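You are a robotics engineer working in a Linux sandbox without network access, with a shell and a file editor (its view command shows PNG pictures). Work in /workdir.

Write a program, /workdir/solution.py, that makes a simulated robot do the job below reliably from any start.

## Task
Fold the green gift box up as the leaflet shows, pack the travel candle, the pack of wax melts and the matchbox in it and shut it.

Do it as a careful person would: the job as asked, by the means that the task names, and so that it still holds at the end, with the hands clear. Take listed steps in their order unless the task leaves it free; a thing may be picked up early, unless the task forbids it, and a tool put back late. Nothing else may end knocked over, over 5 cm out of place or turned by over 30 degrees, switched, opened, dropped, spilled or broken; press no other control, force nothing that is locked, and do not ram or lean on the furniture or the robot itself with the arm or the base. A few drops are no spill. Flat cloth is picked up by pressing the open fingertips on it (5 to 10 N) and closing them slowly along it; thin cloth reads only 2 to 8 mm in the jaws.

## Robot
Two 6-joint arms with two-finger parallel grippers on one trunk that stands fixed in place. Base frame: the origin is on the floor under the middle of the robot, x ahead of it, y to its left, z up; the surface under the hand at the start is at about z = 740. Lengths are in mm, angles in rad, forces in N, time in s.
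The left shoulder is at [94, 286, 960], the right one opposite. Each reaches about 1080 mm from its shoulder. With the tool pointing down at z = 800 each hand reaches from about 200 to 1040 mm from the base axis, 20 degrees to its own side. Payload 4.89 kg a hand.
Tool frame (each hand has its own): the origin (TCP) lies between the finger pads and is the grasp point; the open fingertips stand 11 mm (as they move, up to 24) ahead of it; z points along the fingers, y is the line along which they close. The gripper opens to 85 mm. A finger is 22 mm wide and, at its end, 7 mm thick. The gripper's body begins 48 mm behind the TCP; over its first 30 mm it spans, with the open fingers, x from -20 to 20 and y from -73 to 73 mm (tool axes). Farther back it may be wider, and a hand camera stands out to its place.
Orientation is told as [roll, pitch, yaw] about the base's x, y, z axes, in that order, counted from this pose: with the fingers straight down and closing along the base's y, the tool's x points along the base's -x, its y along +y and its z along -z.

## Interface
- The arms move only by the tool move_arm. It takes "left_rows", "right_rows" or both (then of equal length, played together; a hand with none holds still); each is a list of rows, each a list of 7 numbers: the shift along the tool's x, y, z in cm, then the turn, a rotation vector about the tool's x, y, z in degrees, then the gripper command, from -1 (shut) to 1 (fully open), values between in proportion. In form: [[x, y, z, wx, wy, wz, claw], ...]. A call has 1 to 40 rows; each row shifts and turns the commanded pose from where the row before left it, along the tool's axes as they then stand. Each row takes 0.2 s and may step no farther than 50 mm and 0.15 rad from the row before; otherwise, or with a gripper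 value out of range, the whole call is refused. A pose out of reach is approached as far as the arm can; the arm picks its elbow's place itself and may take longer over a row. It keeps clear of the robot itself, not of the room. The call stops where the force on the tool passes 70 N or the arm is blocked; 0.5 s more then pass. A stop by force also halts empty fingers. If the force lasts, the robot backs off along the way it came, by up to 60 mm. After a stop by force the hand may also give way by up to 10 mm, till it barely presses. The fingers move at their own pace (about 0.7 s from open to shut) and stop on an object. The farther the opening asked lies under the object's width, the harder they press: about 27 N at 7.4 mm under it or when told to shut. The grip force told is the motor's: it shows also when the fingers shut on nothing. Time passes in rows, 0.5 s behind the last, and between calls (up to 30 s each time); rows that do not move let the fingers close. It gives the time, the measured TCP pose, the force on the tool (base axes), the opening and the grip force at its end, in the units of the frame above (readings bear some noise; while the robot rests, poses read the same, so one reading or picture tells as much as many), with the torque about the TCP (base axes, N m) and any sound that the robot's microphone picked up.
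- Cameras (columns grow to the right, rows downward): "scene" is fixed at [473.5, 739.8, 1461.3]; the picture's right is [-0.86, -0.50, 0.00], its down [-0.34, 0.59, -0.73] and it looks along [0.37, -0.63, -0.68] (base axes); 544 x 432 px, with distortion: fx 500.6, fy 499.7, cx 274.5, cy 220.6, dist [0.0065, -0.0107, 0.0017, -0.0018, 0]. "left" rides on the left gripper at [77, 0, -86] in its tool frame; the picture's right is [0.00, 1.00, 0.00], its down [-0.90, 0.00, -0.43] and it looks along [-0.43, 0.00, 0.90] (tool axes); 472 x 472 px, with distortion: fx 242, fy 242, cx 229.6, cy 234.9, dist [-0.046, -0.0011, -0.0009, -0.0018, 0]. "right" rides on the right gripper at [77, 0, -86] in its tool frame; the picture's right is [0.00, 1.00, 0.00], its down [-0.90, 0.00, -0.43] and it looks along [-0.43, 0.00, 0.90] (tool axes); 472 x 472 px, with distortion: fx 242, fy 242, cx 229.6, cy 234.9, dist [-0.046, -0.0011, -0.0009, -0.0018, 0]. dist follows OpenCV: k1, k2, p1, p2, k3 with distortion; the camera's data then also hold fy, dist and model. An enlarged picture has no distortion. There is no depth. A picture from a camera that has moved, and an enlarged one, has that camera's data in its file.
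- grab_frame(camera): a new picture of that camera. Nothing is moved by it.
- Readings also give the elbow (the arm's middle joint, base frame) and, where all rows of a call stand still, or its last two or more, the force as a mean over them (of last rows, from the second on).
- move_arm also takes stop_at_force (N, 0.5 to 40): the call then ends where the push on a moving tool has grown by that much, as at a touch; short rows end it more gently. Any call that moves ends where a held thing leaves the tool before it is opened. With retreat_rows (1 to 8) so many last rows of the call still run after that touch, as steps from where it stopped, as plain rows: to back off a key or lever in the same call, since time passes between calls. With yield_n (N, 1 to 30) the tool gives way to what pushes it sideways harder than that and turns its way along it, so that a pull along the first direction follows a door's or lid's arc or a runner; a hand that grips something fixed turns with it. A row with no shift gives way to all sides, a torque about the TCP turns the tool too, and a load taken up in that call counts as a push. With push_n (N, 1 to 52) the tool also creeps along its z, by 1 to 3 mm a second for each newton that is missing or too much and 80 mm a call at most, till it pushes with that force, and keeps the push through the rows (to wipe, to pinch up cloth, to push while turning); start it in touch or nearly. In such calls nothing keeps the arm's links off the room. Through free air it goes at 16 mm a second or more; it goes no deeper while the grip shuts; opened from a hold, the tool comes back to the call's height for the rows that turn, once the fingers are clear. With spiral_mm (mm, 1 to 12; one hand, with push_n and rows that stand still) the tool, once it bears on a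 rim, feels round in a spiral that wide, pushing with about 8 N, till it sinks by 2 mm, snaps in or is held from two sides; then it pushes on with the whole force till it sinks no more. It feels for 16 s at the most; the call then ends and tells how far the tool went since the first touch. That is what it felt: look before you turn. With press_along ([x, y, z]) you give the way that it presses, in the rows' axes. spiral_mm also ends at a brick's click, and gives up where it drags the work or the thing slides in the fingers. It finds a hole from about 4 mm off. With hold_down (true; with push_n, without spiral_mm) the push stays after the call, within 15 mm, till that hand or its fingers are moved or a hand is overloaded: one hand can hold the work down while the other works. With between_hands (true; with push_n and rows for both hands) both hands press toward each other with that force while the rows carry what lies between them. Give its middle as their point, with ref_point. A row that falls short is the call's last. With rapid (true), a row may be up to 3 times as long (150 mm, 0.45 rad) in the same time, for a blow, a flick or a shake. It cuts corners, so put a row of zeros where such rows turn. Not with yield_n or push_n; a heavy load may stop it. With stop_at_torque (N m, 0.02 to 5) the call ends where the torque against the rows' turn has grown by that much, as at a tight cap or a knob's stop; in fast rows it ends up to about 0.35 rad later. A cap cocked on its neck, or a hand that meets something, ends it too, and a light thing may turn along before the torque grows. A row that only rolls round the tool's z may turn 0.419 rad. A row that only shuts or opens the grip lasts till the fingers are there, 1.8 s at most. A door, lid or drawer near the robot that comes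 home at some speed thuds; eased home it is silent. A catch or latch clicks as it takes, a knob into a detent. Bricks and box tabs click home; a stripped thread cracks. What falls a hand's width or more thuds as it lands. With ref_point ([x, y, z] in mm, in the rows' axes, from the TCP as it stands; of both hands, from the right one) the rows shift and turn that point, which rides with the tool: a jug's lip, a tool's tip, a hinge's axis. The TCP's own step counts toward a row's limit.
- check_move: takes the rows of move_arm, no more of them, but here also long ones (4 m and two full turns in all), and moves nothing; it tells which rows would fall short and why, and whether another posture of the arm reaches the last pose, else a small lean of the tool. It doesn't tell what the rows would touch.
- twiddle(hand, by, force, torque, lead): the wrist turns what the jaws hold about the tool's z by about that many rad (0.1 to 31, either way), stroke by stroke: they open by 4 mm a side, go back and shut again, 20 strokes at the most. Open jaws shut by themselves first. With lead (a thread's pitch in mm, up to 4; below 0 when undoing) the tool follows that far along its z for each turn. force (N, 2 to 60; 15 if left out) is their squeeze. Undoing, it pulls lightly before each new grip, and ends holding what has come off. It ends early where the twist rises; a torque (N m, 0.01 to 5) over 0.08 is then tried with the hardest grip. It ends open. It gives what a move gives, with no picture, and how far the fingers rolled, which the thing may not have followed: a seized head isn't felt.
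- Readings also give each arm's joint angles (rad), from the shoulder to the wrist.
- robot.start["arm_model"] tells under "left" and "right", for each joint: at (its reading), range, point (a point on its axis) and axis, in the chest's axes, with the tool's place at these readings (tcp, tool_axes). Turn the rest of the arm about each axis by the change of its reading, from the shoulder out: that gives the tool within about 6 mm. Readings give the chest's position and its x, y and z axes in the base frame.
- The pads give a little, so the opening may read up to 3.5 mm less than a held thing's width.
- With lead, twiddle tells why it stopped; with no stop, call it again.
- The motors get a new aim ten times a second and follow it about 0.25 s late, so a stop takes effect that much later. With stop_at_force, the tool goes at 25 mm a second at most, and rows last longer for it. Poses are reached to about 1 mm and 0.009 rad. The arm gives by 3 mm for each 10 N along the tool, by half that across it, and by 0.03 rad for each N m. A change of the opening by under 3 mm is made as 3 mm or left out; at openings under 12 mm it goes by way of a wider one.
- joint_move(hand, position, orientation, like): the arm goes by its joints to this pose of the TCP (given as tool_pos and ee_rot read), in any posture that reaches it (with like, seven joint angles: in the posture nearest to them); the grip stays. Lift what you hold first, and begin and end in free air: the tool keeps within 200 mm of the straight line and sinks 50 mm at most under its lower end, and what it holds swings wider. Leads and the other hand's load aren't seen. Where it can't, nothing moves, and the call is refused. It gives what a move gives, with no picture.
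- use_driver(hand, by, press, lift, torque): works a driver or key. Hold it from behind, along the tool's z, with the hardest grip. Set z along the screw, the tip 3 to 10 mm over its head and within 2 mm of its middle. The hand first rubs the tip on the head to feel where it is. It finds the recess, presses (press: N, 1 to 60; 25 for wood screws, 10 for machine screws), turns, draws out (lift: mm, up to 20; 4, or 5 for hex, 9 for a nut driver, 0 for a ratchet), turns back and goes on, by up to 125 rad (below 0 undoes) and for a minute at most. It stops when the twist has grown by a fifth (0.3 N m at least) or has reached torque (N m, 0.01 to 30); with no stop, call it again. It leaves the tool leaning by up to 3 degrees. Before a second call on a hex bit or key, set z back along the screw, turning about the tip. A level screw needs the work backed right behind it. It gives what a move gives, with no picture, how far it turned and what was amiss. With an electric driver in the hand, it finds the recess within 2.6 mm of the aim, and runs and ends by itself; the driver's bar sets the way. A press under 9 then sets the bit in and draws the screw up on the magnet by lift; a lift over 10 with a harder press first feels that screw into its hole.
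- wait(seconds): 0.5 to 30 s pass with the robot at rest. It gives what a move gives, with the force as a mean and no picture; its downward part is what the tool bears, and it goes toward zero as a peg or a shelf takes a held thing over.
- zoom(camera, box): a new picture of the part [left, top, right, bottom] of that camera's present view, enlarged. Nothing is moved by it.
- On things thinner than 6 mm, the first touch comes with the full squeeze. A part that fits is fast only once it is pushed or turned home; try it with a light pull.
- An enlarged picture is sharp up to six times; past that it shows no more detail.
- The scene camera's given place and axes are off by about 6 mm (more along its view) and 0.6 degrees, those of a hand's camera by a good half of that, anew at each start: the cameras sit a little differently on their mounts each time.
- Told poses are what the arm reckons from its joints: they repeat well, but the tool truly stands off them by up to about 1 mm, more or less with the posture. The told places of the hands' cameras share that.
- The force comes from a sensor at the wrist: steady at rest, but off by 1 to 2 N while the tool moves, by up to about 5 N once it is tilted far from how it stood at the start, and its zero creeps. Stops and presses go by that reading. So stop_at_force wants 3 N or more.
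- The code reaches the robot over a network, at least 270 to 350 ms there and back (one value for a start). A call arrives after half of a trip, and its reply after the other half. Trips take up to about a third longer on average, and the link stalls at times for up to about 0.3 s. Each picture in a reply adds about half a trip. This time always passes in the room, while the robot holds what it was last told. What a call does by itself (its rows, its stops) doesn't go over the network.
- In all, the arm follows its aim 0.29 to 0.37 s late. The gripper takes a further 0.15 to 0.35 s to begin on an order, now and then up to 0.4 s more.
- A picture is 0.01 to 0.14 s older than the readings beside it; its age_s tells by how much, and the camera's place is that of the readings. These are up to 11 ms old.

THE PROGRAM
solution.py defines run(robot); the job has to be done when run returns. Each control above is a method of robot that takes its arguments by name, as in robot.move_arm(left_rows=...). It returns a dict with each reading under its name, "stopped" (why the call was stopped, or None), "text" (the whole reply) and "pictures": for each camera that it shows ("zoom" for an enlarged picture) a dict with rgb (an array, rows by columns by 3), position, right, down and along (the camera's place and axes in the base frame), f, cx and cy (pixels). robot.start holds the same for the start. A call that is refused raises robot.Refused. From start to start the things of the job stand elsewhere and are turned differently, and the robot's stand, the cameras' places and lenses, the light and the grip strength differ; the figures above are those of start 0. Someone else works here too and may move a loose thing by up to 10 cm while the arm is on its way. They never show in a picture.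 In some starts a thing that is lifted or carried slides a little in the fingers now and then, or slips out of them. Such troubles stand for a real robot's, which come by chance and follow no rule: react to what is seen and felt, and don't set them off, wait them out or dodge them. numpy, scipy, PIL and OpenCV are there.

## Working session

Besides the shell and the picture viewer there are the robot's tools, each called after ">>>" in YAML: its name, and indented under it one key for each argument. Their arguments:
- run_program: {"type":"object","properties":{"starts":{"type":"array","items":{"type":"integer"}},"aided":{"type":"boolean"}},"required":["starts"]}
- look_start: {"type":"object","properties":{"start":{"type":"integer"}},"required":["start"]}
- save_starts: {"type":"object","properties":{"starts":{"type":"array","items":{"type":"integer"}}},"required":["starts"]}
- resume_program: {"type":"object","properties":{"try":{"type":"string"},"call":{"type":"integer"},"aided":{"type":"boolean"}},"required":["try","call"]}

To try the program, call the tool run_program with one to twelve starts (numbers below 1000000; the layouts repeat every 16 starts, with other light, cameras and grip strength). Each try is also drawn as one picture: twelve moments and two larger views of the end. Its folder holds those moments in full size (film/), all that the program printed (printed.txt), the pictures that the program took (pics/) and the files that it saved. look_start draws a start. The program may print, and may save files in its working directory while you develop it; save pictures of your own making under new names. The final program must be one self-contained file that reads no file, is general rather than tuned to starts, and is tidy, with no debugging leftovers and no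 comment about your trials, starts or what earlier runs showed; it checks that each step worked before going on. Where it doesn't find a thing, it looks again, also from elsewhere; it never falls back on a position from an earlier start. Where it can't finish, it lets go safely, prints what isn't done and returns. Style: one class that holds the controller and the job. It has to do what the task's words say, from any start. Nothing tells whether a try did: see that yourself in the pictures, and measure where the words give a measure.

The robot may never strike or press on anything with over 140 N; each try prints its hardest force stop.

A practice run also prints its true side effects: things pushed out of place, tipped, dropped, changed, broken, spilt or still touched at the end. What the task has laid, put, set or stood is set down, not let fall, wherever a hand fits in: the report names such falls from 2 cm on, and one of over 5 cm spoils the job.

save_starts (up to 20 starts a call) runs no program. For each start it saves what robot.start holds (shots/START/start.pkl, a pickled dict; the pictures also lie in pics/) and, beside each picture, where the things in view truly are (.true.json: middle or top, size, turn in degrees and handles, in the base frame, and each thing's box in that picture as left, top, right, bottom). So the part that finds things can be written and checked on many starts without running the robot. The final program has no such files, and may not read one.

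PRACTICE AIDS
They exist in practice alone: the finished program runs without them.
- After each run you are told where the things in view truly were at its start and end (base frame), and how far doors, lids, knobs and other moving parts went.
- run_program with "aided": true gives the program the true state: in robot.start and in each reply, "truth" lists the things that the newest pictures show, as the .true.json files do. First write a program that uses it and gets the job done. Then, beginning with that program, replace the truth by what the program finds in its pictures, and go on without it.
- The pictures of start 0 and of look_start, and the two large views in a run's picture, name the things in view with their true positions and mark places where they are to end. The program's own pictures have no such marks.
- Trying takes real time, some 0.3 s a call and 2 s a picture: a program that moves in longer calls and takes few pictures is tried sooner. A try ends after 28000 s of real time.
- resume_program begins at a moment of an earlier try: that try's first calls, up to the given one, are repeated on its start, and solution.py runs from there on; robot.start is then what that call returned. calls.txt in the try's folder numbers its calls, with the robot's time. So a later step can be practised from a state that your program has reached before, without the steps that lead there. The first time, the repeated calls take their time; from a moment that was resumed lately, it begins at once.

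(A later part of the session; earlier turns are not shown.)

```bash
cd /workdir; cat parts/c_move.py
```

```text
class GiftBoxJob:
    """A step that fails for good raises RuntimeError."""

    def __init__(self, robot):
        self.robot = robot
        self.now = robot.start
        self.aim = {hand: self.pose(hand) for hand in HANDS}
        self.jaw = {hand: min(85.0, self.now[hand + "_opening"]) for hand in HANDS}
        self.busy, self.yielding = set(), set()
        self.load = dict.fromkeys(HANDS)
        self.clicks = 0
        self.mount = {camera: np.eye(4) for camera in ("scene", *HANDS)}
        self.calibrated = False
        self.first_pictures = robot.start["pictures"]
        self.on_hand = {hand: within(self.pose(hand), camera_pose(self.first_pictures[hand])) for hand in HANDS}
        # Until the table is seen, all that lies ahead at its height counts as solid.
        self.table, self.ends, self.clutter = flat(300, 0, -90, TABLE_Z), vec(-700, 700), None
        self.box, self.angles = None, {}
        self.things, self.packed, self.snags = {}, [], 0
        self.places, self.holder, self.closer, self.swing = {}, None, None, None

    # ------------------------------------------------------------------ moving

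    def pose(self, hand):
        axes = Rotation.from_euler("xyz", self.now[hand + "_ee_rot"]).as_matrix() @ TOOL_DOWN
        return rigid(self.now[hand + "_tool_pos"], axes)

    def joints(self, hand):
        return np.delete(self.now[hand + "_joint angles"], 2)

    def arm(self, hand):
        return place_arm(hand, self.joints(hand), self.jaw[hand])[1]

    def go(self, hand, *path, step=30.0, twist=0.12, **options):
        """Moves through poses or (pose, opening) pairs; None stands still for a row.
        Returns whether the end was reached without a touch or the loss of the load."""
        goals, pose, opening = [], self.aim[hand], self.jaw[hand]
        for entry in path:
            goal, width = entry if isinstance(entry, tuple) else (entry, opening)
            goal = pose if goal is None else goal
            need = max(gap(pose, goal) / step, np.linalg.norm(turn_between(pose, goal)) / twist)
            count = max(1, int(np.ceil(need - 1e-6)))
            goals += [(blend(pose, goal, k / count), opening + (width - opening) * k / count) for k in range(1, count + 1)]
            pose, opening = goal, width
        if hand not in self.yielding:
            self.make_way(OTHER[hand], swept(hand, [pose for pose, _ in goals[::-2]]))
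        for first in range(0, len(goals), 40):
            stopped, row = self.send(hand, goals[first:first + 40], options)
            if not stopped:
                continue
            if "left the tool" in stopped and self.load[hand]:
                print(f"The {self.load[hand]} has slipped from the {hand} hand.")
                return False
            if "left the tool" in stopped:
                # Card that only slides off the pads stops the move, too.
                return self.go(hand, *goals[first + row - 1:], step=step * 1.05, twist=twist * 1.05, **options)
            if "stop_at_force" in options:
                return False
            raise RuntimeError(f"the {hand} hand was {stopped}")
        return True

    def send(self, hand, goals, options):
        """Plays up to 40 rows and keeps track of the commanded pose. Returns why and in which row it stopped."""
        poses = [self.aim[hand]] + [pose for pose, _ in goals]
        rows = [[*map(float, within(a, b)[:3, 3] / 10), *map(float, np.degrees(turn_between(a, b))),
                 float(np.clip(opening / 42.5 - 1, -1, 1))] for a, (b, opening) in zip(poses, goals)]
        self.take_reply(self.robot.move_arm(**{hand + "_rows": rows}, **options))
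        stopped, at, row = self.now["stopped"], self.pose(hand), len(goals)
        self.aim[hand] = poses[-1]
        if stopped:
            named = re.search(r"row (\d+)", stopped)
            row = min(int(named.group(1)), row) if named else 1
            a, line = poses[row - 1], poses[row][:3, 3] - poses[row - 1][:3, 3]
            on_line = "row's line" in stopped and line @ line > 0.01
            self.aim[hand] = shifted(a, line * ((at - a)[:3, 3] @ line) / (line @ line)) if on_line else at
        elif hand + " hand out of reach" in self.now["text"]:
            self.aim[hand] = at
        elif "push_n" in options:
            self.aim[hand] = rigid(at[:3, 3] - 5 * UP, poses[-1][:3, :3])
        self.jaw[hand] = goals[row - 1][1]
        return stopped, row

    def take_reply(self, reply):
        self.now = reply
        self.clicks += sum(sounds.count("click") for sounds in re.findall(r"heard:(.*)", reply["text"]))

    def settle(self, hand):
        """In free air, the commanded pose is the measured one."""
        at = self.pose(hand)
        self.aim[hand] = blend(self.aim[hand], at, 1.0 if gap(at, self.aim[hand]) > 1.6 else 0.3)

    def set_jaw(self, hand, opening):
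        self.go(hand, (None, opening), None, None)

    def withdraw(self, hand, by=55.0, up=0.0, opening=None):
        if opening is not None:
            self.set_jaw(hand, opening)
        self.go(hand, shifted(backed(self.aim[hand], by), up * UP))
        self.settle(hand)
        self.busy.discard(hand)

    def press(self, hand, newtons, *path, **options):
        """Presses down on what lies under the fingertips, along a path if one is given."""
        down = self.aim[hand][:3, :3].T @ -UP
        return self.go(hand, *(path or [None] * 5), push_n=newtons, press_along=down.tolist(), **options)

    def wait(self, seconds):
        self.take_reply(self.robot.wait(seconds=seconds))

    def room(self, balls, near=()):
        """For each posture, the arm's least distance to the furniture, the robot's beam and the points `near`."""
        radius, index = balls[..., 3], np.arange(balls.shape[1])
        x, y, z = np.moveaxis(carry(np.linalg.inv(self.table), balls[..., :3]), -1, 0)
        inside = np.minimum(x - self.ends[0], self.ends[1] - x)
        apart = [np.linalg.norm(np.maximum(0, [-inside, -y, z]), axis=0) + 25 * (radius < 20),
                 np.linalg.norm(np.maximum(0, np.dstack([x - self.ends[0], y, z]) - COUNTER), axis=2),
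                 np.where(index >= FIRST_WRIST_BALL, np.hypot(*np.maximum(0, [balls[..., 0] - 175, balls[..., 2] - 798])), np.inf),
                 np.where(index >= FIRST_HAND_BALL, inside + 60, np.inf)]
        if self.clutter is not None:
            apart.append(np.hypot(self.clutter.query(np.dstack([x, y]))[0], np.maximum(0, z - 290)))
        if len(near):
            apart.append(cKDTree(near).query(balls[..., :3], distance_upper_bound=200)[0] - 25 * (index < FIRST_HAND_BALL))
        return (np.min(apart, axis=0) - radius).min(1)

    def loose_points(self, without=None, card=None):
        """Points on the things that lie about and on the card, which is where it is now unless its points are given."""
        if card is None:
            card = np.zeros((0, 3)) if self.box is None else carry(self.box, card_points(self.angles))
        return np.vstack([card] + [carry(pose, top_points(name)) for name, pose in self.things.items() if name != without])

    def route(self, hand, goal, opening, beside, margin=22):
        """Postures that lead to the goal clear of everything, `beside` being the other arm; or None."""
        def ways_out(pose):
            inward = unit(ARM_BASE * (1, -SIDE[hand], 0) - pose[:3, 3] * (1, 1, 0))
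            poses = [shifted(backed(pose, back), up * UP + pull * inward) for back, up, pull in (
                (0, 0, 0), (60, 0, 0), (0, 60, 0), (0, 140, 0), (0, 230, 0), (60, 100, 0), (0, 70, 70), (0, 170, 130))]
            if self.load[hand]:
                poses += [shifted(pose, frame[:3, :3] @ (aside, 0, up)) for aside in (-280, -180, 180, 280)
                          for frame, up in ((self.table, 20), (self.table, 55), (self.box, 55))]
            joints = solve_arm(hand, poses)
            return joints[~np.isnan(joints[:, 0])]

        def postures(corners):
            return np.vstack([corners[:1]] + [np.linspace(a, b, int(abs(b - a) @ LEVERS / 25) + 2)[1:]
                                              for a, b in zip(corners, corners[1:])])

        def effort(corners):
            travelled = (abs(np.diff(corners, axis=0)) @ LEVERS).sum()
            if not self.load[hand]:
                return travelled
            # A load is carried low and over the table.
            _, depth, height = carry(np.linalg.inv(self.table), place_arm(hand, postures(corners)[::3])[0][:, :3, 3]).T
            return travelled + 6 * height.max() + 30 * max(0, 55 - depth.min())

        def is_clear(joints):
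            poses, balls = place_arm(hand, joints, max(opening, self.jaw[hand]))
            if self.load[hand]:
                balls = np.hstack([balls, np.c_[poses[:, :3] @ (0, 0, 24, 1), np.full(len(poses), 38)][:, None]])
            room = self.room(balls, near)
            gone = np.r_[0, np.cumsum(np.linalg.norm(np.diff(balls[:, FIRST_HAND_BALL:, :3], axis=0), axis=2).max(1))]

            def enough(room):
                return (room > np.minimum(margin, np.minimum(room[0] + gone / 5, room[-1] + (gone[-1] - gone) / 5)) - 4).all()
            return enough(room) and (beside is None or enough(room_between(balls, beside)))

        start, end, near = self.joints(hand), solve_arm(hand, goal)[0], self.loose_points(self.load[hand])
        pairs = list(itertools.product([start, *ways_out(self.aim[hand])[1:]], ways_out(goal)))
        random = np.random.default_rng(0)
        detours = [(a, (a + b) / 2 + random.normal(0, 0.35, 6) * (1, 1, 1, 1, 0.6, 0.3), b)
                   for a, b in (pairs[k] for k in random.integers(len(pairs), size=250))]
        for choices in (pairs, [way for way in detours if ((way[1] > JOINT_LOW) & (way[1] < JOINT_HIGH)).all()]):
            for corners in sorted((np.array([start, *via, end]) for via in choices), key=effort):
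                if is_clear(postures(corners)):
                    return [postures(leg) for leg in zip(corners, corners[1:]) if abs(leg[1] - leg[0]).max() > 0.01]
        return None

    def travel(self, hand, goal, opening=None, then=()):
        """Goes to a pose by a clear way. An idle other arm first makes way for this and for the poses `then`."""
        opening = self.jaw[hand] if opening is None else opening
        other, ahead = OTHER[hand], solve_arm(hand, poses_of([goal, *then]))
        if np.isnan(ahead).any():
            raise RuntimeError(f"the {hand} hand cannot reach its work")
        if other not in self.busy:
            legs = self.route(hand, goal, opening, None) or []
            self.make_way(other, place_arm(hand, np.vstack([ahead] + [leg[::3] for leg in legs]))[1])
        legs = self.route(hand, goal, opening, self.arm(other))
        if legs is None and len(then):
            legs = self.route(hand, goal, opening, self.arm(other), 8)
        if legs is None:
            raise RuntimeError(f"the {hand} hand has no clear way")
        return self.follow(hand, legs, goal, opening)

    def follow(self, hand, legs, goal, opening):
        path, step = [], 30 if self.load[hand] else 45
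        for leg in legs:
            poses = place_arm(hand, leg)[0]
            rows = np.cumsum([0] + [max(gap(a, b) / step, np.linalg.norm(turn_between(a, b)) / 0.13)
                                    for a, b in zip(poses, poses[1:])])
            marks = np.interp(np.linspace(0, rows[-1], int(rows[-1] * 1.05) + 2)[1:], rows, np.arange(len(leg)))
            path += [*place_arm(hand, leg[0] + np.outer(marks / (len(leg) - 1), leg[-1] - leg[0]))[0], None]
        path = path[:-2] + [goal, goal]
        path = path[:len(path) // 2] + [(pose, opening) for pose in path[len(path) // 2:]]
        arrived = self.go(hand, *path, step=step, twist=0.13)
        if arrived and gap(self.pose(hand), goal) > 12:
            raise RuntimeError(f"the {hand} hand did not arrive")
        self.settle(hand)
        if arrived and gap(self.aim[hand], goal) > 1.5:
            return self.go(hand, goal)
        return arrived

    def make_way(self, hand, balls):
        """Moves an idle arm out of the way of the other arm's coming postures."""
        if hand in self.busy or not len(balls) or room_between(self.arm(hand), balls)[0] > 15:
            return
        spots = itertools.product(np.arange(self.ends[0] + 180, self.ends[1], 70), (-220, -140, -60, 40, 160, 280), (200, 300, 420))
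        joints = solve_arm(hand, [tool(spot, -UP, ARM_BASE * (1, -SIDE[hand], 1) - spot) for spot in carry(self.table, list(spots))])
        joints = joints[joints[:, 2] > 0.5]
        rests, arms = place_arm(hand, joints)
        near, beside = self.loose_points(), self.arm(OTHER[hand])
        for margin in (70, 25):
            roomy = (k for k in np.argsort(abs(joints - self.joints(hand)) @ LEVERS) if min(
                room_between(arms[[k]], balls), room_between(arms[[k]], beside), self.room(arms[[k]], near) + 30) > margin)
            for k in itertools.islice(roomy, 0, 24, 3):
                legs = self.route(hand, rests[k], self.jaw[hand], beside)
                if legs is not None:
                    self.yielding.add(hand)
                    self.follow(hand, legs, rests[k], self.jaw[hand])
                    self.yielding.clear()
                    return
```

```bash
cd /workdir; cat parts/d_see.py parts/e_plan.py
```

```text
    # ------------------------------------------------------------------ seeing

    def view(self, camera, picture=None):
        """A picture, with how much redder and bluer than green, and how bright, each pixel is. The arms are
        blacked out."""
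        picture = picture or self.robot.grab_frame(camera=camera)["pictures"][camera]
        light = np.log(cv2.GaussianBlur(picture["rgb"].astype(np.float32), (0, 0), 0.7) + 8)
        colour = np.dstack([light[..., 0] - light[..., 1], light[..., 2] - light[..., 1], np.exp(light.max(2))])
        view = dict(picture, camera=camera, colour=colour, told=camera_pose(picture))
        around = np.array([(cos(a) * cos(b), sin(a) * cos(b), sin(b)) for a in range(0, 360, 45) for b in (-60, 0, 60)])
        for hand in HANDS:
            for ball in self.arm(hand)[0, :FIRST_HAND_BALL if hand == camera else FIRST_FINGER_BALL]:
                shell = ball[:3] + around * (ball[3] * 1.15 + 4)
                if carry(np.linalg.inv(view["told"]), shell)[:, 2].min() > 15:
                    cv2.fillConvexPoly(colour, cv2.convexHull(np.int32(self.project(view, shell))), (0, 0, 0))
        return view

    def close_up(self, camera, target, radius):
        """An enlarged view of what lies within `radius` of the target."""
        picture = self.first_pictures[camera]
        told = camera_pose(picture) if camera == "scene" else self.pose(camera) @ self.on_hand[camera]
        middle = self.project(dict(picture, camera=camera, told=told), target)
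        half, size = picture["f"] * radius / np.linalg.norm(target - told[:3, 3]), vec(*picture["rgb"].shape[1::-1])
        half = np.minimum(half, size / 2)
        middle = np.clip(middle, half, size - half)
        box = [int(edge) for edge in np.r_[middle - half, middle + half]]
        return self.view(camera, self.robot.zoom(camera=camera, box=box)["pictures"]["zoom"])

    def look(self, hand, target, radius, way, distance, camera=(0, 0, 0)):
        """A close-up of the target from about `distance` away in the direction `way`, if it can be with the camera on
        the hand's side `camera`; None if the hand gets nowhere near."""
        ways = np.array([unit(way)] + [(cos(a) * cos(up), sin(a) * cos(up), sin(up))
                                       for up in (25, 38, 51, 64, 77) for a in range(0, 360, 20 + 20 * (up > 70))])
        poses, costs = [], []
        for towards, share in itertools.product(ways[ways @ ways[0] > 0.4], (1, 0.8, 1.3)):
            aimed = tool((0, 0, 0), -towards, X + 0.1 * Y)[:3, :3]
            for roll in range(0, 360, 30):
                axes = aimed @ turn(UP, roll)
                poses.append(rigid(target + towards * distance * share - axes @ HAND_CAMERA, axes))
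                costs.append(5 * np.linalg.norm(towards - ways[0]) + 4 * abs(share - 1) - 3 * axes[:, 0] @ camera)
        joints = solve_arm(hand, poses)
        costs = np.where(joints[:, 2] > 0.4, costs + abs(joints - self.joints(hand)) @ LEVERS / 700, np.inf)
        near, beside, tries = self.loose_points(), self.arm(OTHER[hand]), 0
        for k in np.argsort(costs)[:min(400, np.isfinite(costs).sum())]:
            arm = place_arm(hand, joints[k], self.jaw[hand])[1]
            sight = as_balls(np.linspace(carry(poses[k], HAND_CAMERA), target, 8)[:-2], 20)
            hindered = OTHER[hand] in self.busy and min(room_between(arm, beside) - 25, room_between(beside, sight)) < 0
            if self.room(arm, near) > 30 and not hindered and tries < 4:
                try:
                    self.travel(hand, poses[k])
                except RuntimeError:
                    tries += 1
                    continue
                self.make_way(OTHER[hand], sight + (0, 0, 0, 40))
                return self.close_up(hand, target, radius)
        return None

    def eye(self, view):
        return view["told"] @ self.mount[view["camera"]]

    def project(self, view, points):
        local = carry(np.linalg.inv(self.eye(view)), points)
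        x, y = (local[..., k] / np.maximum(local[..., 2], 1e-3) for k in (0, 1))
        x, y = np.clip(x, -1.6, 1.6), np.clip(y, -1.6, 1.6)
        k1, k2, p1, p2, k3 = view.get("dist", np.zeros(5))
        r2 = x * x + y * y
        gain = 1 + r2 * (k1 + r2 * (k2 + r2 * k3))
        x, y = x * gain + 2 * p1 * x * y + p2 * (r2 + 2 * x * x), y * gain + p1 * (r2 + 2 * y * y) + 2 * p2 * x * y
        return np.stack([view["cx"] + view["f"] * x, view["cy"] + view.get("fy", view["f"]) * y], axis=-1)

    @staticmethod
    def sample(view, pixels):
        return cv2.remap(view["colour"], pixels.astype(np.float32), None, cv2.INTER_LINEAR)

    def colours(self, view, points):
        return self.sample(view, self.project(view, points))

    def find_table(self, views):
        """Sets the table's frame (x along the near edge, y away from the robot) and its ends."""
        points = grid(np.arange(0, 1500, 5.0), np.arange(-1300, 1300, 5.0), TABLE_Z)
        seen = [self.colours(view, points) for view in views]
        wood = np.any([cv2.morphologyEx(np.uint8(is_wood(c)), cv2.MORPH_OPEN, disc(3)) for c in seen], axis=0)
        card = np.any([is_card(c) for c in seen], axis=0)
        count, labels, stats, _ = cv2.connectedComponentsWithStats(
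            cv2.morphologyEx(np.uint8(wood | card), cv2.MORPH_CLOSE, disc(4)))
        if count < 2 or stats[1:, cv2.CC_STAT_AREA].max() < 4000:
            return False
        top = (labels == 1 + stats[1:, cv2.CC_STAT_AREA].argmax()) & (cv2.morphologyEx(np.uint8(wood), cv2.MORPH_CLOSE, disc(4)) > 0)
        floor = np.any([c[..., 2] > 30 for c in seen], axis=0) & ~card & ~top
        rim = points[top & (cv2.erode(np.uint8(top), disc(1)) == 0) & (cv2.dilate(np.uint8(floor), disc(1)) > 0)]
        best = 0
        for heading in np.arange(-160, -20, 0.5):
            inward = flat(0, 0, heading)[:3, 1]
            depth = rim @ inward
            near = np.percentile(points[top][::7] @ inward, 1)
            for offset in np.arange(near - 30, near + 30, 3):
                on_edge = abs(depth - offset) < 6
                if on_edge.sum() > best:
                    best, edge = on_edge.sum(), rim[on_edge, :2]
        if best < 50:
            return False
        dx, dy, x, y = cv2.fitLine(np.float32(edge), cv2.DIST_HUBER, 0, 0.01, 0.01).ravel()
        self.table = flat(x, y, np.degrees(np.arctan2(dy, dx)) + 180 * (dy > 0), TABLE_Z)
        self.ends = np.percentile(carry(np.linalg.inv(self.table), points[top])[:, 0], [0.3, 99.7])
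        return True

    def find_edge(self, view):
        """Sets the table's frame more exactly, by a view of its near edge from above."""
        xs, ys = np.arange(*self.ends, 4.0), np.arange(-50, 50.0)
        colour = self.colours(view, carry(self.table, grid(xs, ys)))
        wood = np.float32(is_wood(colour))
        floor = (1 - wood) * ~is_card(colour) * (colour[..., 2] > 25)
        step = cv2.blur(wood, (1, 13))[13:] * cv2.blur(floor, (1, 13))[:-13]
        seen = step.max(0) > 0.7
        if seen.sum() < 40:
            return False
        edge = np.c_[xs, ys[step.argmax(0)] + 6.5][seen]
        dx, dy, x, y = cv2.fitLine(np.float32(edge), cv2.DIST_HUBER, 0, 0.01, 0.01).ravel()
        self.table = self.table @ flat(0, y - x * dy / dx, np.degrees(np.arctan(dy / dx)))
        return True

    def find_clutter(self, views):
        """Notes where anything but the card and the three things stands on the table. Its far strip is left alone."""
        cells = grid(np.arange(self.ends[0] + 40, self.ends[1] - 40, 5.0), np.arange(60, 550, 5.0))
        points = carry(self.table, cells)
        seen = [self.colours(view, points) for view in views]
        free = [is_wood(c) for c in seen] + [np.linalg.norm(points - pose[:3, 3], axis=2) < 65 for pose in self.things.values()]
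        free.append(cKDTree(self.loose_points()).query(points)[0] < 30)
        taken = np.any([c[..., 2] > 30 for c in seen], axis=0) & ~np.any(free, axis=0)
        taken = cv2.morphologyEx(np.uint8(taken), cv2.MORPH_OPEN, disc(3)) > 0
        self.clutter = cKDTree(np.vstack([cells[taken], cells[-1]])[:, :2])

    def find_blank(self, views):
        """The rough pose of the flat blank, or None."""
        xs, ys = np.arange(0, 1500, 6.0), np.arange(-1200, 1200, 6.0)
        seen = [self.colours(view, grid(xs, ys, TABLE_Z + CARD)) for view in views]
        votes = np.float32(np.where(np.any([is_wood(c) for c in seen], axis=0), -1,
                                    np.any([is_card(c) for c in seen], axis=0)))
        best, pose = 0.55, None
        for heading in range(0, 360, 4):
            shape = np.zeros((101, 101), np.float32)
            for name in PANELS:
                cv2.fillPoly(shape, [np.int32(np.round(carry(flat(300, 300, heading), outline_of(name))[:, :2] / 6))], 1)
            _, score, _, (column, row) = cv2.minMaxLoc(cv2.filter2D(votes, -1, shape / shape.sum(),
                                                                    borderType=cv2.BORDER_CONSTANT))
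            if score > best:
                best, pose = score, flat(xs[column], ys[row], heading, TABLE_Z)
        return pose

    def silhouette(self, view, box, angles, scale=1.0):
        shape = np.zeros(np.int32(scale * vec(*view["colour"].shape[:2])), np.uint8)
        for name in PANELS:
            corners = self.project(view, carry(box @ folded(name, angles), outline_of(name)))
            cv2.fillPoly(shape, [np.int32(corners * scale * 8)], 1, shift=3)
        return shape

    def search_box(self, views, creases):
        """Shifts, turns and bends the model until it covers the green in the views best. Returns pose and angles."""
        def unpack(values):
            bent = {name: self.angles.get(name, 0.0) + change for name, change in zip(creases, values[3:])}
            return self.box @ flat(*values[:3]), {**self.angles, **bent}

        def cover(values):
            total = sum((vote * self.silhouette(view, *unpack(values), 0.3)).sum() for view, vote in zip(views, votes))
            return total / green - 1e-4 * abs(values).sum()

        votes = [cv2.resize(np.float32(np.where(is_card(view["colour"]), 1, -1.0 * (view["colour"][..., 2] > 32))),
                            self.silhouette(view, self.box, {}, 0.3).shape[::-1], interpolation=cv2.INTER_AREA)
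                 for view in views]
        green = sum(np.maximum(vote, 0).sum() for vote in votes) + 1
        values = np.zeros(3 + len(creases))
        best = cover(values)
        for step in (4, 40, 40, 16, 16, 16, 6, 6):
            for change in np.diag([1, 1, 0.4] + [1] * len(creases)) * step:
                for trial in (values + change, values - change):
                    score = cover(trial)
                    if score > best:
                        best, values = score, trial
        return unpack(values)

    def outline_matches(self, view, box, angles, reach):
        """Pairs the card's outline, as the model has it, with green edges up to `reach` pixels away. Gives the
        matched points' indices, edge pixels and outward normals, and how many points were in plain view."""
        frames = {name: box @ folded(name, angles) for name in PANELS}
        shape = self.silhouette(view, box, angles)
        pixels, ahead = (self.project(view, np.vstack([carry(frames[name], points + step * ways)
                                                       for name, (points, ways) in EDGES.items()])) for step in (0, 1))
        normals = unit((ahead - pixels)[:, ::-1] * (1, -1) + 1e-9)
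        sides = np.float32(pixels[:, None] + normals[:, None] * vec(-5, -2.5, 2.5, 5)[:, None])
        covered = cv2.remap(shape, sides, None, cv2.INTER_NEAREST) > 0
        index = np.flatnonzero((covered == (1, 1, 0, 0)).all(1) | (covered == (0, 0, 1, 1)).all(1))
        if len(index) == 0:
            return index, pixels[index], normals[index], 0
        pixels, normals = pixels[index], normals[index] * np.where(covered[index, :1], 1, -1)
        steps = np.arange(-reach - 3, reach + 3.1, 0.5)
        colour = self.sample(view, pixels[:, None] + normals[:, None] * steps[:, None])
        card, lit = is_card(colour), colour[..., 2] > 32
        green = np.clip(0.1 - colour[..., 0], 0, 0.5)
        fall = green[:, :-12] + green[:, 3:-9] - green[:, 9:-3] - green[:, 12:]
        fall *= card[:, :-12] & ~card[:, 12:] & lit[:, 12:]
        at = (fall * (1 - 0.4 * abs(steps[6:-6]) / reach)).argmax(1)
        rows = np.arange(len(index))[:, None]
        found = fall[rows[:, 0], at] > 0.3
        slope = np.maximum(0, -np.diff(green[rows, at[:, None] + np.arange(13)])) ** 2 + 1e-9
        offset = steps[at] + slope @ (np.arange(12) / 2 + 0.25) / slope.sum(1)
        middle = len(steps) // 2
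        plain = (lit | card)[:, middle - 6] & lit[:, middle + 6]
        return index[found], (pixels + normals * offset[:, None])[found], normals[found], plain.sum()

    def fit_box(self, views, box, angles, creases, cameras):
        """Fits the box's pose, the named creases and the named cameras' mounts to the card's outline in the views.
        Returns the pose, the angles and the share of the outline that agrees."""
        def unpack(values):
            for camera, error in zip(cameras, values[4 + len(creases):].reshape(-1, 6)):
                self.mount[camera] = rigid(error[:3], cv2.Rodrigues(np.radians(error[3:]))[0])
            bent = {name: angles.get(name, 0.0) + change for name, change in zip(creases, values[4:])}
            return box @ flat(*values[:3]), {**angles, **bent}

        def misses(values):
            pose, bent = unpack(values)
            points = np.vstack([carry(pose @ folded(name, bent), EDGES[name][0]) for name in PANELS])
            return np.concatenate([dot(self.project(view, points[index]) - pixels, normals) + values[3]
                                   for view, (index, pixels, normals, _) in zip(views, matches)])

        def cost(values):
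            miss = misses(values)
            return np.r_[np.sign(miss) * scale * np.sqrt(np.log1p((miss / scale) ** 2)), 2 * values / spread]

        spread = np.r_[60, 60, 20, 0.5, [12] * len(creases), np.tile([3, 3, 3, 0.35, 0.35, 0.35], len(cameras))]
        values = np.zeros(len(spread))
        for reach in (20, 10, 6, 4):
            matches, scale = [self.outline_matches(view, *unpack(values), reach) for view in views], reach / 4
            values = least_squares(cost, values, max_nfev=15).x
        agree = np.sum(abs(misses(values)) < 2.5) / max(60, sum(match[3] for match in matches))
        return *unpack(values), agree

    def locate_box(self, *vantages, creases=()):
        """Measures the box's pose and the named creases. A vantage is a hand, the direction in the box's frame that
        it looks from, and optionally the side for its camera. Where the views don't agree with the model, the hands
        look again from farther away."""
        points = card_points(self.angles)
        middle = (points.min(0) + points.max(0)) / 2
        radius = np.linalg.norm(points - middle, axis=1).max() + 20
        for farther, swing, enough in ((1, 0, 0.65), (1.35, 35, 0.6), (1.35, -35, 0.55), (1, 0, 0.5)):
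            target, axes, views = carry(self.box, middle), self.box[:3, :3] @ turn(UP, swing), []
            for hand, way, *camera in vantages:
                views.append(self.look(hand, target, radius * farther, axes @ way, (200 + 0.75 * radius) * farther,
                                       *(axes @ side for side in camera)))
            views = [view for view in views if view] + [self.close_up("scene", target, radius * farther + 40)]
            if farther > 1 and self.angles.get("back", 0) < 10:
                blank = self.find_blank(views)
                self.box = self.box if blank is None else blank
            mounts, cameras = dict(self.mount), [] if self.calibrated else sorted({view["camera"] for view in views})
            box, angles, agree = self.fit_box(views, *self.search_box(views, creases), creases, cameras)
            if agree > enough:
                self.note_box(box)
                self.angles = angles
                return views
            self.mount = mounts
        raise RuntimeError("the box cannot be made out")

    def note_box(self, box):
        """What is packed moves with the box."""
        self.things.update({name: box @ within(self.box, self.things[name]) for name in self.packed})
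        self.box = box

    def spot_thing(self, name, view, near=None):
        """The pose of a thing's middle, x along its length, and how well it shows; or None."""
        height = THINGS[name]["size"][2]
        cell = 2.0 if near is None else 1.0
        if near is None:
            points = carry(self.table, grid(np.arange(*self.ends, cell), np.arange(-20, 640, cell), height))
        else:
            points = grid(*(np.arange(-170, 170, cell) + near[k, 3] for k in (0, 1)), TABLE_Z + height)
        colour = self.colours(view, points)
        for shade in (0,) if near is None else (0, 0.1, 0.2):
            mask = cv2.morphologyEx(np.uint8(is_thing(name, colour, shade)), cv2.MORPH_CLOSE, disc(5 / cell))
            mask = cv2.morphologyEx(mask, cv2.MORPH_OPEN, disc(4 / cell))
            finds = [self.match_patch(name, view, np.float32(points[rim[:, 0, 1], rim[:, 0, 0], :2]), cell)
                     for rim in cv2.findContours(mask, cv2.RETR_EXTERNAL, cv2.CHAIN_APPROX_NONE)[0]]
            if any(finds):
                return max(filter(None, finds), key=lambda find: find[1])
        return None

    def match_patch(self, name, view, rim, cell):
        """Takes a patch of the right colour for the thing's top. Gives the pose and how well it fits, or None."""
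        length, width, height = THINGS[name]["size"]
        (x, y), sides, heading = cv2.minAreaRect(rim)
        pose = flat(x, y, heading + 90 * (sides[0] < sides[1]), TABLE_Z + height / 2)
        eye = within(pose, self.eye(view))[:3, 3]
        if name == CANDLE:
            ring = self.colours(view, carry(pose, [[(27 * cos(a), 27 * sin(a), height / 2) for a in range(0, 360, 10)]]))
            if np.mean(ring[..., 1] < -0.35) < 0.5:
                return None
            expected, flank, filled = (LABEL, LABEL), np.zeros(2), np.pi / 4
        else:
            # The sides that face the camera widen the patch.
            expected, flank, filled = (length, width), height * abs(eye[:2]) / eye[2], 1.0
        excess = vec(max(sides), min(sides)) + cell - expected
        extra = np.clip(excess, 0, flank)
        miss = abs(excess - extra).max()
        if miss > 8 or cv2.contourArea(rim) < 0.75 * filled * sides[0] * sides[1]:
            return None
        return pose @ flat(*(-np.sign(eye[:2]) * extra / 2)), 1 / np.linalg.norm(eye) / (4 + miss)

    def spot_things(self, names, views, near=None):
        """Updates the named things' poses from their best view. Returns whether all were seen."""
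        seen = 0
        for name in names:
            finds = [find for find in (self.spot_thing(name, view, near) for view in views if view) if find]
            if finds:
                pose, before = max(finds, key=lambda find: find[1])[0], self.things.get(name, np.eye(4))
                turned = 0 if name == CANDLE else wrap(2 * (heading_of(pose) - heading_of(before))) / 2
                self.things[name], seen = rigid(pose[:3, 3], before[:3, :3] @ turn(UP, turned)), seen + 1
        return seen == len(names)

    def spot_tumbled(self, name, view):
        """Takes a patch in the box that is neither card nor a packed thing for a thing that has not landed flat."""
        cells = grid(np.arange(-78, 79, 2.0), np.arange(-44, 45, 2.0), 20)
        colour = self.colours(view, carry(self.box, cells))
        patch = ~is_card(colour) & (colour[..., 2] > 40) & (cKDTree(self.packed_points()).query(cells[..., :2])[0] > 10)
        patch = cv2.morphologyEx(np.uint8(patch), cv2.MORPH_OPEN, disc(2)) > 0
        if patch.sum() < 100:
            return False
        (x, y), sides, heading = cv2.minAreaRect(np.float32(cells[patch, :2]))
        self.things[name] = self.box @ flat(x, y, heading + 90 * (sides[0] < sides[1]), 20)
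        return True

    def roam(self):
        """Views of the whole table from the free hands, from one place after another."""
        middle = self.ends.mean()
        for offset, depth, distance in ((260, 230, 520), (100, 330, 420), (420, 300, 420), (250, 100, 380)):
            for hand in HANDS:
                target = carry(self.table, (middle + SIDE[hand] * offset, depth, 0))
                for looker in (hand, OTHER[hand]):
                    view = looker not in self.busy and self.look(
                        looker, target, distance, self.table[:3, :3] @ (0, -0.45, 1), distance, -0.3 * self.table[:3, 1])
                    if view:
                        yield view
                        break


    # ------------------------------------------------------------------ planning

    def ease(self, box, scenes):
        """The least margin, in reach or in room, that the scenes leave the arms with the box at this pose."""
        margin, postures = 28.0, []
        for scene in scenes:
            postures.append({hand: solve_arm(hand, box @ poses) for hand, poses in scene.items()})
            for joints in postures[-1].values():
                if np.isnan(joints).any() or np.ptp(joints[:, 5]) > 4:
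                    return -np.inf
                margin = min(margin, 1.5 * (UPPER_ARM + FOREARM) * (1 - np.cos(joints[:, 2].min() / 2)))
        for scene in postures:
            arms = [place_arm(hand, joints, 0)[1][:, :FIRST_GRIPPER_BALL] for hand, joints in scene.items()]
            margin = min(margin, *(self.room(arm).min() for arm in arms))
            if len(arms) == 2:
                margin = min(margin, *(room_between(a[:, :FIRST_HAND_BALL], b).min() for a, b in (arms, arms[::-1])))
        return margin

    def best_place(self, variants, last, ys, headings, support):
        """The cost, the box pose (x, y, heading on the table) and the variant of a stage that suit the arms best.
        `variants` gives cost and scenes for each key; the card's points `support` must lie on the table."""
        variants = {key: (cost, [{hand: poses_of(path) for hand, path in scene.items()} for scene in scenes])
                    for key, (cost, scenes) in variants.items()}
        choices = []
        for place in itertools.product(np.arange(self.ends[0] + 240, self.ends[1] - 240, 30), ys, headings):
            x, y, heading = place
            if carry(flat(*place), [(*point, 0) for point in support])[:, 1].min() > 5:
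                cost = abs(x - last[0]) / 80 + abs(y - ys[0]) / 30 + abs(heading) / 25 + (place != last)
                choices += [(cost + variants[key][0], place, key) for key in variants]
        best = np.inf, last, None
        for cost, place, key in sorted(choices):
            if cost >= best[0]:
                break
            margin = self.ease(self.table @ flat(*place), variants[key][1])
            if margin > -8:
                cost += (28 - margin) / 3 + TIGHT * (margin < 3)
                best = min(best, (cost, place, key), key=lambda choice: choice[0])
        return best

    def working_place(self, variants, last, corner=(65, -10)):
        return self.best_place(variants, last, (105, 90, 120, 78, 68), range(-80, 81, 5), both_halves([corner]))

    def finishing_places(self, last):
        """Where the box is packed and where it is shut: one place for both if there is one."""
        corner = HALF_X, -40
        both = self.working_place({closer: (0, packing_stage(closer) + closing_stage(closer)) for closer in HANDS}, last, corner)
        if both[0] < TIGHT:
            return both, (0, *both[1:])
        packing = [self.working_place({closer: (0, packing_stage(closer))}, last, corner) for closer in HANDS]
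        closing = [self.working_place({closer: (0, closing_stage(closer))}, first[1], corner) for closer, first in zip(HANDS, packing)]
        return min((both, (0, *both[1:])), *zip(packing, closing), key=lambda pair: pair[0][0] + pair[1][0])

    def plan(self):
        """Chooses where the blank is gripped at the table's edge, where it is tipped, where each stage of the folding
        is done, and which hand holds it first and which shuts it."""
        options = []
        for holder in HANDS:
            ears = self.working_place({0: (0, ear_stage(holder))}, (within(self.table, self.box)[0, 3],))
            first = self.working_place({swing: (swing / 20, first_wall_stage(holder, swing)) for swing in (0, 30, 65)}, ears[1])
            second = self.working_place({0: (0, second_wall_stage(OTHER[holder]))}, first[1])
            tip = self.best_place({0: (0, tipping_stage(holder))}, ears[1], (0, -20, 30, -38), np.arange(-75, 76, 7.5),
                                  both_halves([(30, HALF_Y), (62, 255)]))
            edge = self.best_place({0: (0, edge_stage(holder))}, ears[1], (HALF_Y - OVERHANG,), (0,), [(0, 0)])
            stages = edge, tip, ears, first, second, *self.finishing_places(second[1])
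            options.append((sum(stage[0] for stage in stages), holder, stages))
        cost, self.holder, stages = min(options)
        if np.isinf(cost):
            raise RuntimeError("the table has no place where both hands can fold the box")
        self.places = {name: self.table @ flat(*stage[1]) for name, stage in zip(STAGES, stages)}
        self.swing, self.closer = stages[3][2], stages[-1][2]
```

```bash
cd /workdir; cat parts/f_things.py
```

```text
    def survey(self):
        """Finds the table, the blank, the things and whatever else stands about, and plans the work."""
        views = [self.view(camera, picture) for camera, picture in self.first_pictures.items()]
        self.find_table(views)
        for count, view in enumerate(self.roam()):
            views.append(view)
            if count == 0:
                continue
            views.append(self.view("scene"))
            if self.find_table(views):
                self.box = self.find_blank(views)
                if self.spot_things(THINGS, views) and self.box is not None:
                    break
        else:
            raise RuntimeError("the table, the blank or one of the things is not to be seen")
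        self.find_clutter(views)
        x = within(self.table, self.box)[0, 3]
        for shift in (0, 200, -200):
            target = carry(self.table, (x + shift, 30, 0))
            view = self.look(self.nearest_hand(target), target, 400, UP, 370, -self.table[:3, 1])
            if view and self.find_edge(view):
                self.box = self.fit_box([view, views[-1]], self.box, {}, (), ())[0]
                return self.plan()
        raise RuntimeError("the table's edge is not to be seen")

    def nearest_hand(self, point):
        return min(set(HANDS) - self.busy, key=lambda hand: np.linalg.norm(ARM_BASE * (1, -SIDE[hand], 1) - point))

    def drag_stops(self):
        """Where the blank is dragged to, one place after the other. It makes a large turn well away from the edge."""
        middle = flat(0, BALANCE_Y)
        lying = within(self.table, self.box @ middle)
        if abs(heading_of(lying)) < 25:
            return [self.places["edge"]]
        xs = np.linspace(lying[0, 3], within(self.table, self.places["edge"])[0, 3], 3)
        spots = [(x, y) for y in (175, 150, 125) for x in xs]
        spot = max(spots, key=lambda spot: min(265, self.clutter.query(spot)[0]))
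        turning = [self.table @ flat(*spot, heading) @ np.linalg.inv(middle) for heading in (heading_of(lying), 0)]
        return turning + [self.places["edge"]]

    def needed_ground(self):
        """Points of the table that the card or an arm will pass low over while the box is folded."""
        middle, card = flat(0, BALANCE_Y), card_points({})[::2] - (0, BALANCE_Y, 0)
        stops = [self.box, *self.drag_stops(), *(self.places[stage] for stage in STAGES[1:-2])]
        points = [carry(blend(a @ middle, b @ middle, share), card)
                  for a, b in zip(stops, stops[1:]) for share in np.linspace(0, 1, 12)]
        points += [carry(blend(stops[-1], self.places["packing"], share), FACES["floor"] * 1.3) for share in (0.3, 0.7, 1)]
        points += [carry(self.places["first wall"] @ motion, FACES[self.holder + " inner"])
                   for motion in (flat(0, 0, -SIDE[self.holder] * self.swing * share) for share in (0.3, 0.7, 1))]
        for stage, scenes in zip(STAGES, (edge_stage(self.holder), tipping_stage(self.holder), ear_stage(self.holder),
                                          first_wall_stage(self.holder, self.swing), second_wall_stage(OTHER[self.holder]))):
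            for hand, path in (item for scene in scenes for item in scene.items()):
                balls = swept(hand, self.places[stage] @ poses_of(path))
                points.append(balls[balls[:, 2] - balls[:, 3] < TABLE_Z + 35, :3])
        return cKDTree(np.vstack(points)[:, :2])

    # ------------------------------------------------------------------ handling the things

    def clear_ground(self):
        """Moves the things that lie in the way of the folding, or that the open box would put out of reach."""
        self.spot_things(THINGS, [self.view("scene")])
        ground = self.needed_ground()
        for name in THINGS:
            if ground.query(self.things[name][:2, 3])[0] < 55 or not self.in_reach(name, self.things[name], HANDS, moving_grips(name)):
                self.put_aside(name, ground, 1.5)

    def packers(self, box):
        return [hand for hand in HANDS if hand == self.closer or self.ease(box, [{hand: path} for path in packing_paths()]) > 3]

    def in_reach(self, name, pose, hands, grips):
        """Whether the thing can be taken at and about this pose while the box stands open at its place for packing."""
        card = carry(self.places["packing"], card_points(OPEN_BOX))
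        return all(self.fitting_grips(name, shifted(pose, 12 * way), hands, grips, card) for way in (0 * X, X, Y, -Y, -X))

    def fitting_grips(self, name, pose, hands, grips, card=None):
        """Cost, hand, grip and opening of the ways to take the thing at this pose, the cheapest first."""
        near, found = self.loose_points(name, card), []
        for hand, (grip, width) in itertools.product(hands, grips):
            at = pose @ grip
            joints = solve_arm(hand, [at, shifted(at, 35 * UP), backed(at, 115)])
            if not np.isnan(joints).any() and joints[:, 2].min() > 0.3 and np.ptp(joints[:, 5]) < 2:
                balls = place_arm(hand, joints, min(85, width + 20))[1]
                if self.room(balls, near).min() > 0:
                    cost = 12 * abs(at[2, 2] + 1) + (width > 60) + abs(joints[0] - self.joints(hand)) @ LEVERS / 1500
                    found.append((cost, hand, grip, width))
        return sorted(found, key=lambda way: way[0])

    def seek_thing(self, name, hand):
        """Looks for a thing: by the hand's camera as it stands, then from higher up, then from all round."""
        before = self.things[name]
        return (self.spot_things([name], [self.close_up(hand, before[:3, 3], 130)], before)
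                or self.spot_things([name], [self.look(hand, before[:3, 3], 230, UP, 380)], before)
                or any(self.spot_things([name], [view, self.view("scene")]) for view in self.roam()))

    def find_thing(self, name, hand):
        if not self.seek_thing(name, hand):
            raise RuntimeError(f"the {name} is not to be seen")

    def take(self, name, hand, grip, width):
        """Picks a thing up, unless it turns out to lie elsewhere. Returns whether it is held."""
        before = self.things[name]
        self.travel(hand, backed(before @ grip, 115), min(85, width + 20))
        above = self.aim[hand]
        self.find_thing(name, hand)
        at = self.things[name] @ grip
        if gap(at, before @ grip) > 25 or np.linalg.norm(turn_between(at, above)) > 0.3 or not reachable(hand, [at, backed(at, 45)]):
            return False
        if gap(above, self.aim[hand]) > 1:
            self.travel(hand, above)
        self.go(hand, backed(at, 45), backed(at, 28))
        if self.go(hand, at, step=5, stop_at_force=7):
            self.set_jaw(hand, width - 3.5)
            if self.carries(hand) and self.now[hand + "_opening"] < width + 3:
                self.load[hand] = name
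                self.busy.add(hand)
                if self.go(hand, shifted(at, 35 * UP), step=12):
                    return True
        self.let_go(hand, min(85, width + 20))
        return False

    def carries(self, hand):
        return self.now[hand + "_grasp_force"] > 3 or self.now[hand + "_opening"] > self.jaw[hand] + 2

    def let_go(self, hand, opening):
        self.load[hand] = None
        self.withdraw(hand, 25, 30, opening)

    def set_down(self, hand, pose):
        """Lowers the load till it stands, at this pose of the hand or above it. Returns whether it was still held."""
        if self.go(hand, shifted(pose, 9 * UP), step=3.5, stop_at_force=5):
            self.go(hand, shifted(pose, -2 * UP), step=1.5, stop_at_force=3)
            if self.aim[hand][2, 3] < pose[2, 3]:
                self.go(hand, pose)
        return self.carries(hand)

    def put_aside(self, name, ground, detour):
        """Moves a thing to a near free spot off `ground`. A spot from which it cannot be packed costs `detour` more."""
        packers, height = self.packers(self.places["packing"]), THINGS[name]["size"][2]
        spots = grid(np.arange(self.ends[0] + 80, self.ends[1] - 80, 25), np.arange(70, 500, 25), height / 2).reshape(-1, 3)
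        spots = carry(self.table, spots[self.clutter.query(spots[:, :2])[0] > 110])
        spots = spots[ground.query(spots[:, :2])[0] > 80]

        def choose():
            free, now = spots, self.things[name]
            for other, pose in self.things.items():
                free = free[np.linalg.norm(free - pose[:3, 3], axis=1) > (50 if other == name else 115)]
            ways = self.fitting_grips(name, now, set(HANDS) - self.busy, moving_grips(name))[:10]
            moves = [(way[0] + np.linalg.norm(spot - now[:3, 3]) / 150 + abs(change) / 200, spot, change, *way[1:])
                     for way in ways for spot in free for change in (0, 35, -35, 75, -75)]
            best = np.inf,
            for cost, spot, change, hand, *grip in sorted(moves, key=lambda move: move[0]):
                if cost >= best[0]:
                    break
                goal = rigid(spot, now[:3, :3] @ turn(UP, change))
                if reachable(hand, goal @ grip[0]) and self.fitting_grips(name, goal, [hand], [grip]):
                    if not self.in_reach(name, goal, packers, packing_grips(name)):
                        cost += detour if self.in_reach(name, goal, [hand], [grip]) else detour + 4
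                    best = min(best, (cost, goal, hand, *grip), key=lambda move: move[0])
            if len(best) == 1:
                raise RuntimeError(f"the {name} cannot be moved to a free spot")
            return best[1:]

        for _ in range(7):
            goal, hand, grip, width = choose()
            if self.take(name, hand, grip, width):
                arrived = self.travel(hand, shifted(goal @ grip, 35 * UP)) and self.set_down(hand, goal @ grip)
                self.note_place(name, hand, grip)
                self.let_go(hand, min(85, width + 20))
                if arrived:
                    return
                self.find_thing(name, hand)
        raise RuntimeError(f"the {name} cannot be picked up")

    def pack_things(self):
        for name in THINGS:
            self.snags = 0
            for _ in range(10):
                if self.pack(name):
                    self.packed.append(name)
                    break
            else:
                raise RuntimeError(f"the {name} does not get into the box")

    def pack(self, name):
        """Tries to put a thing into the box. Returns whether it lies there."""
        thing, self.places["packing"] = THINGS[name], self.box
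        ways = self.fitting_grips(name, self.things[name], self.packers(self.box), packing_grips(name))
        if not ways:
            self.put_aside(name, cKDTree(carry(self.box, card_points(self.angles) * 1.6)[:, :2]), 20)
            return False
        _, hand, grip, width = ways[0]
        if not self.take(name, hand, grip, width):
            return False
        place = self.free_place(name)
        path = moved(self.box, packing_path(name, place))
        push = moved(self.box, pushing_path(name)) if thing["push"] and place == (*thing["place"], 0) else []
        held = self.travel(hand, path[0], then=path + push) and self.go(hand, path[1], step=15) and self.set_down(hand, path[-1])
        if held and (self.aim[hand] - path[-1])[2, 3] > 14 + 8 * (self.snags > 2):
            # It has met a wall or another thing. It goes back to where it lay, to be gripped anew.
            self.snags += 1
            lay = self.things[name] @ grip
            if self.go(hand, path[1], path[0], step=15) and self.travel(hand, shifted(lay, 35 * UP)):
                self.set_down(hand, lay)
        self.note_place(name, hand, grip)
        self.load[hand] = None
        self.set_jaw(hand, width + (7 if push else 4))
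        if push and gap(self.aim[hand], path[-1]) < 15 and self.go(hand, push[0], step=3, stop_at_force=4):
            self.go(hand, *push[1:], step=6, twist=0.08)
            self.go(hand, shifted(self.aim[hand], -5 * np.sign(thing["push"][0]) * self.box[:3, 0]))
        self.withdraw(hand, 85)
        return self.check_packed(name, hand)

    def check_packed(self, name, hand):
        """Returns whether the thing is in the box, and sees to it that it leaves room for the rest."""
        for nudges_left in (2, 1, 0):
            views = self.locate_box((hand, (0, -0.3, 1)), creases=("lid",))
            self.spot_things(self.packed, views, self.box)
            if not self.spot_things([name], views, self.box) and not self.seek_thing(name, hand):
                if self.spot_tumbled(name, views[0]):
                    return True
                raise RuntimeError(f"the {name} is not to be seen")
            if (abs(within(self.box, self.things[name])[:2, 3]) > (HALF_X - 12, HALF_Y - 6)).any():
                return False
            if not (nudges_left and self.nudge(name, hand)):
                return True

    def nudge(self, name, hand):
        """Moves a thing that lies in the way of the next one or of the lid's flaps. The smooth tin slides under a
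        light press; the others are pushed from the side if the fingers fit in there. Returns whether it was tried."""
        thing, lying = THINGS[name], within(self.box, self.things[name])
        at, outline = lying[:2, 3], carry(lying, top_points(name))[:, :2]
        extent = abs(outline - at).max(0)
        goal = np.clip(np.add(thing["place"], thing["push"]) if thing["push"] else at, extent - (73, 43), (73, 50) - extent)
        shift, side, y = goal - at, np.sign(goal - at)[0], np.clip(at[1], -20, 14)
        if abs(shift[0]) < 8 and (name != CANDLE or abs(shift[1]) < 25):
            return False
        if name == CANDLE:
            path = nudging_path((at[0], y), CARD + thing["size"][2] + 7, shift)
        else:
            beside = vec(side * (np.min(side * outline[abs(outline[:, 1] - y) < 12, 0], initial=HALF_X) - 18), y)
            if abs(beside[0]) > 55 or (abs(self.packed_points() - beside) < (15, 13)).all(1).any():
                return False
            path = nudging_path(beside, 8, (shift[0] + 5 * side, 0))
        path = moved(self.box, path)
        self.travel(hand, path[0], 0, then=path)
        self.go(hand, path[1], step=15)
        clear = self.go(hand, path[2], step=4, stop_at_force=4)
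        if clear and name == CANDLE:
            self.press(hand, 4)
            self.press(hand, 4, shifted(path[3], (self.aim[hand] - path[3])[2, 3] * UP), step=5)
        elif clear:
            self.go(hand, path[3], step=4, stop_at_force=6)
            self.go(hand, shifted(self.aim[hand], -6 * side * self.box[:3, 0]))
        self.withdraw(hand, 85)
        return clear

    def packed_points(self):
        points = [carry(within(self.box, self.things[name]), top_points(name))[:, :2] for name in self.packed]
        return np.vstack(points + [(0, 4 * HALF_Y)])

    def free_place(self, name):
        """Where the thing and the fingers beside it have room among the packed things; else on the last of them."""
        (length, width, _), planned, taken = THINGS[name]["size"], THINGS[name]["place"], self.packed_points()

        def room(place, offset=(0, 0), reach=(width / 2, length / 2)):
            return (abs(taken - place - offset) - reach).max(1).min()

        def merit(place):
            fingers = room(place, (0, -THINGS[name]["offset"]), (width / 2 + 8, 12))
            return min(5, room(place)) + min(2.5, fingers) / 3 - np.hypot(*np.subtract(place, planned)) / 30

        best = max(itertools.product(range(-28, 29), range(length // 2 - 42, 49 - length // 2, 2)), key=merit)
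        if not self.packed or room(best) > 1 and self.snags < 2:
            return *best, 0
        beneath = self.packed[-1]
        return *np.clip(within(self.box, self.things[beneath])[:2, 3], (-46, -6), (46, 12)), THINGS[beneath]["size"][2]

    def note_place(self, name, hand, grip):
        """A thing that is let go or lost lies about under the hand."""
        pose = self.pose(hand) @ np.linalg.inv(grip)
        self.things[name] = flat(*pose[:2, 3], heading_of(pose), self.things[name][2, 3])
```

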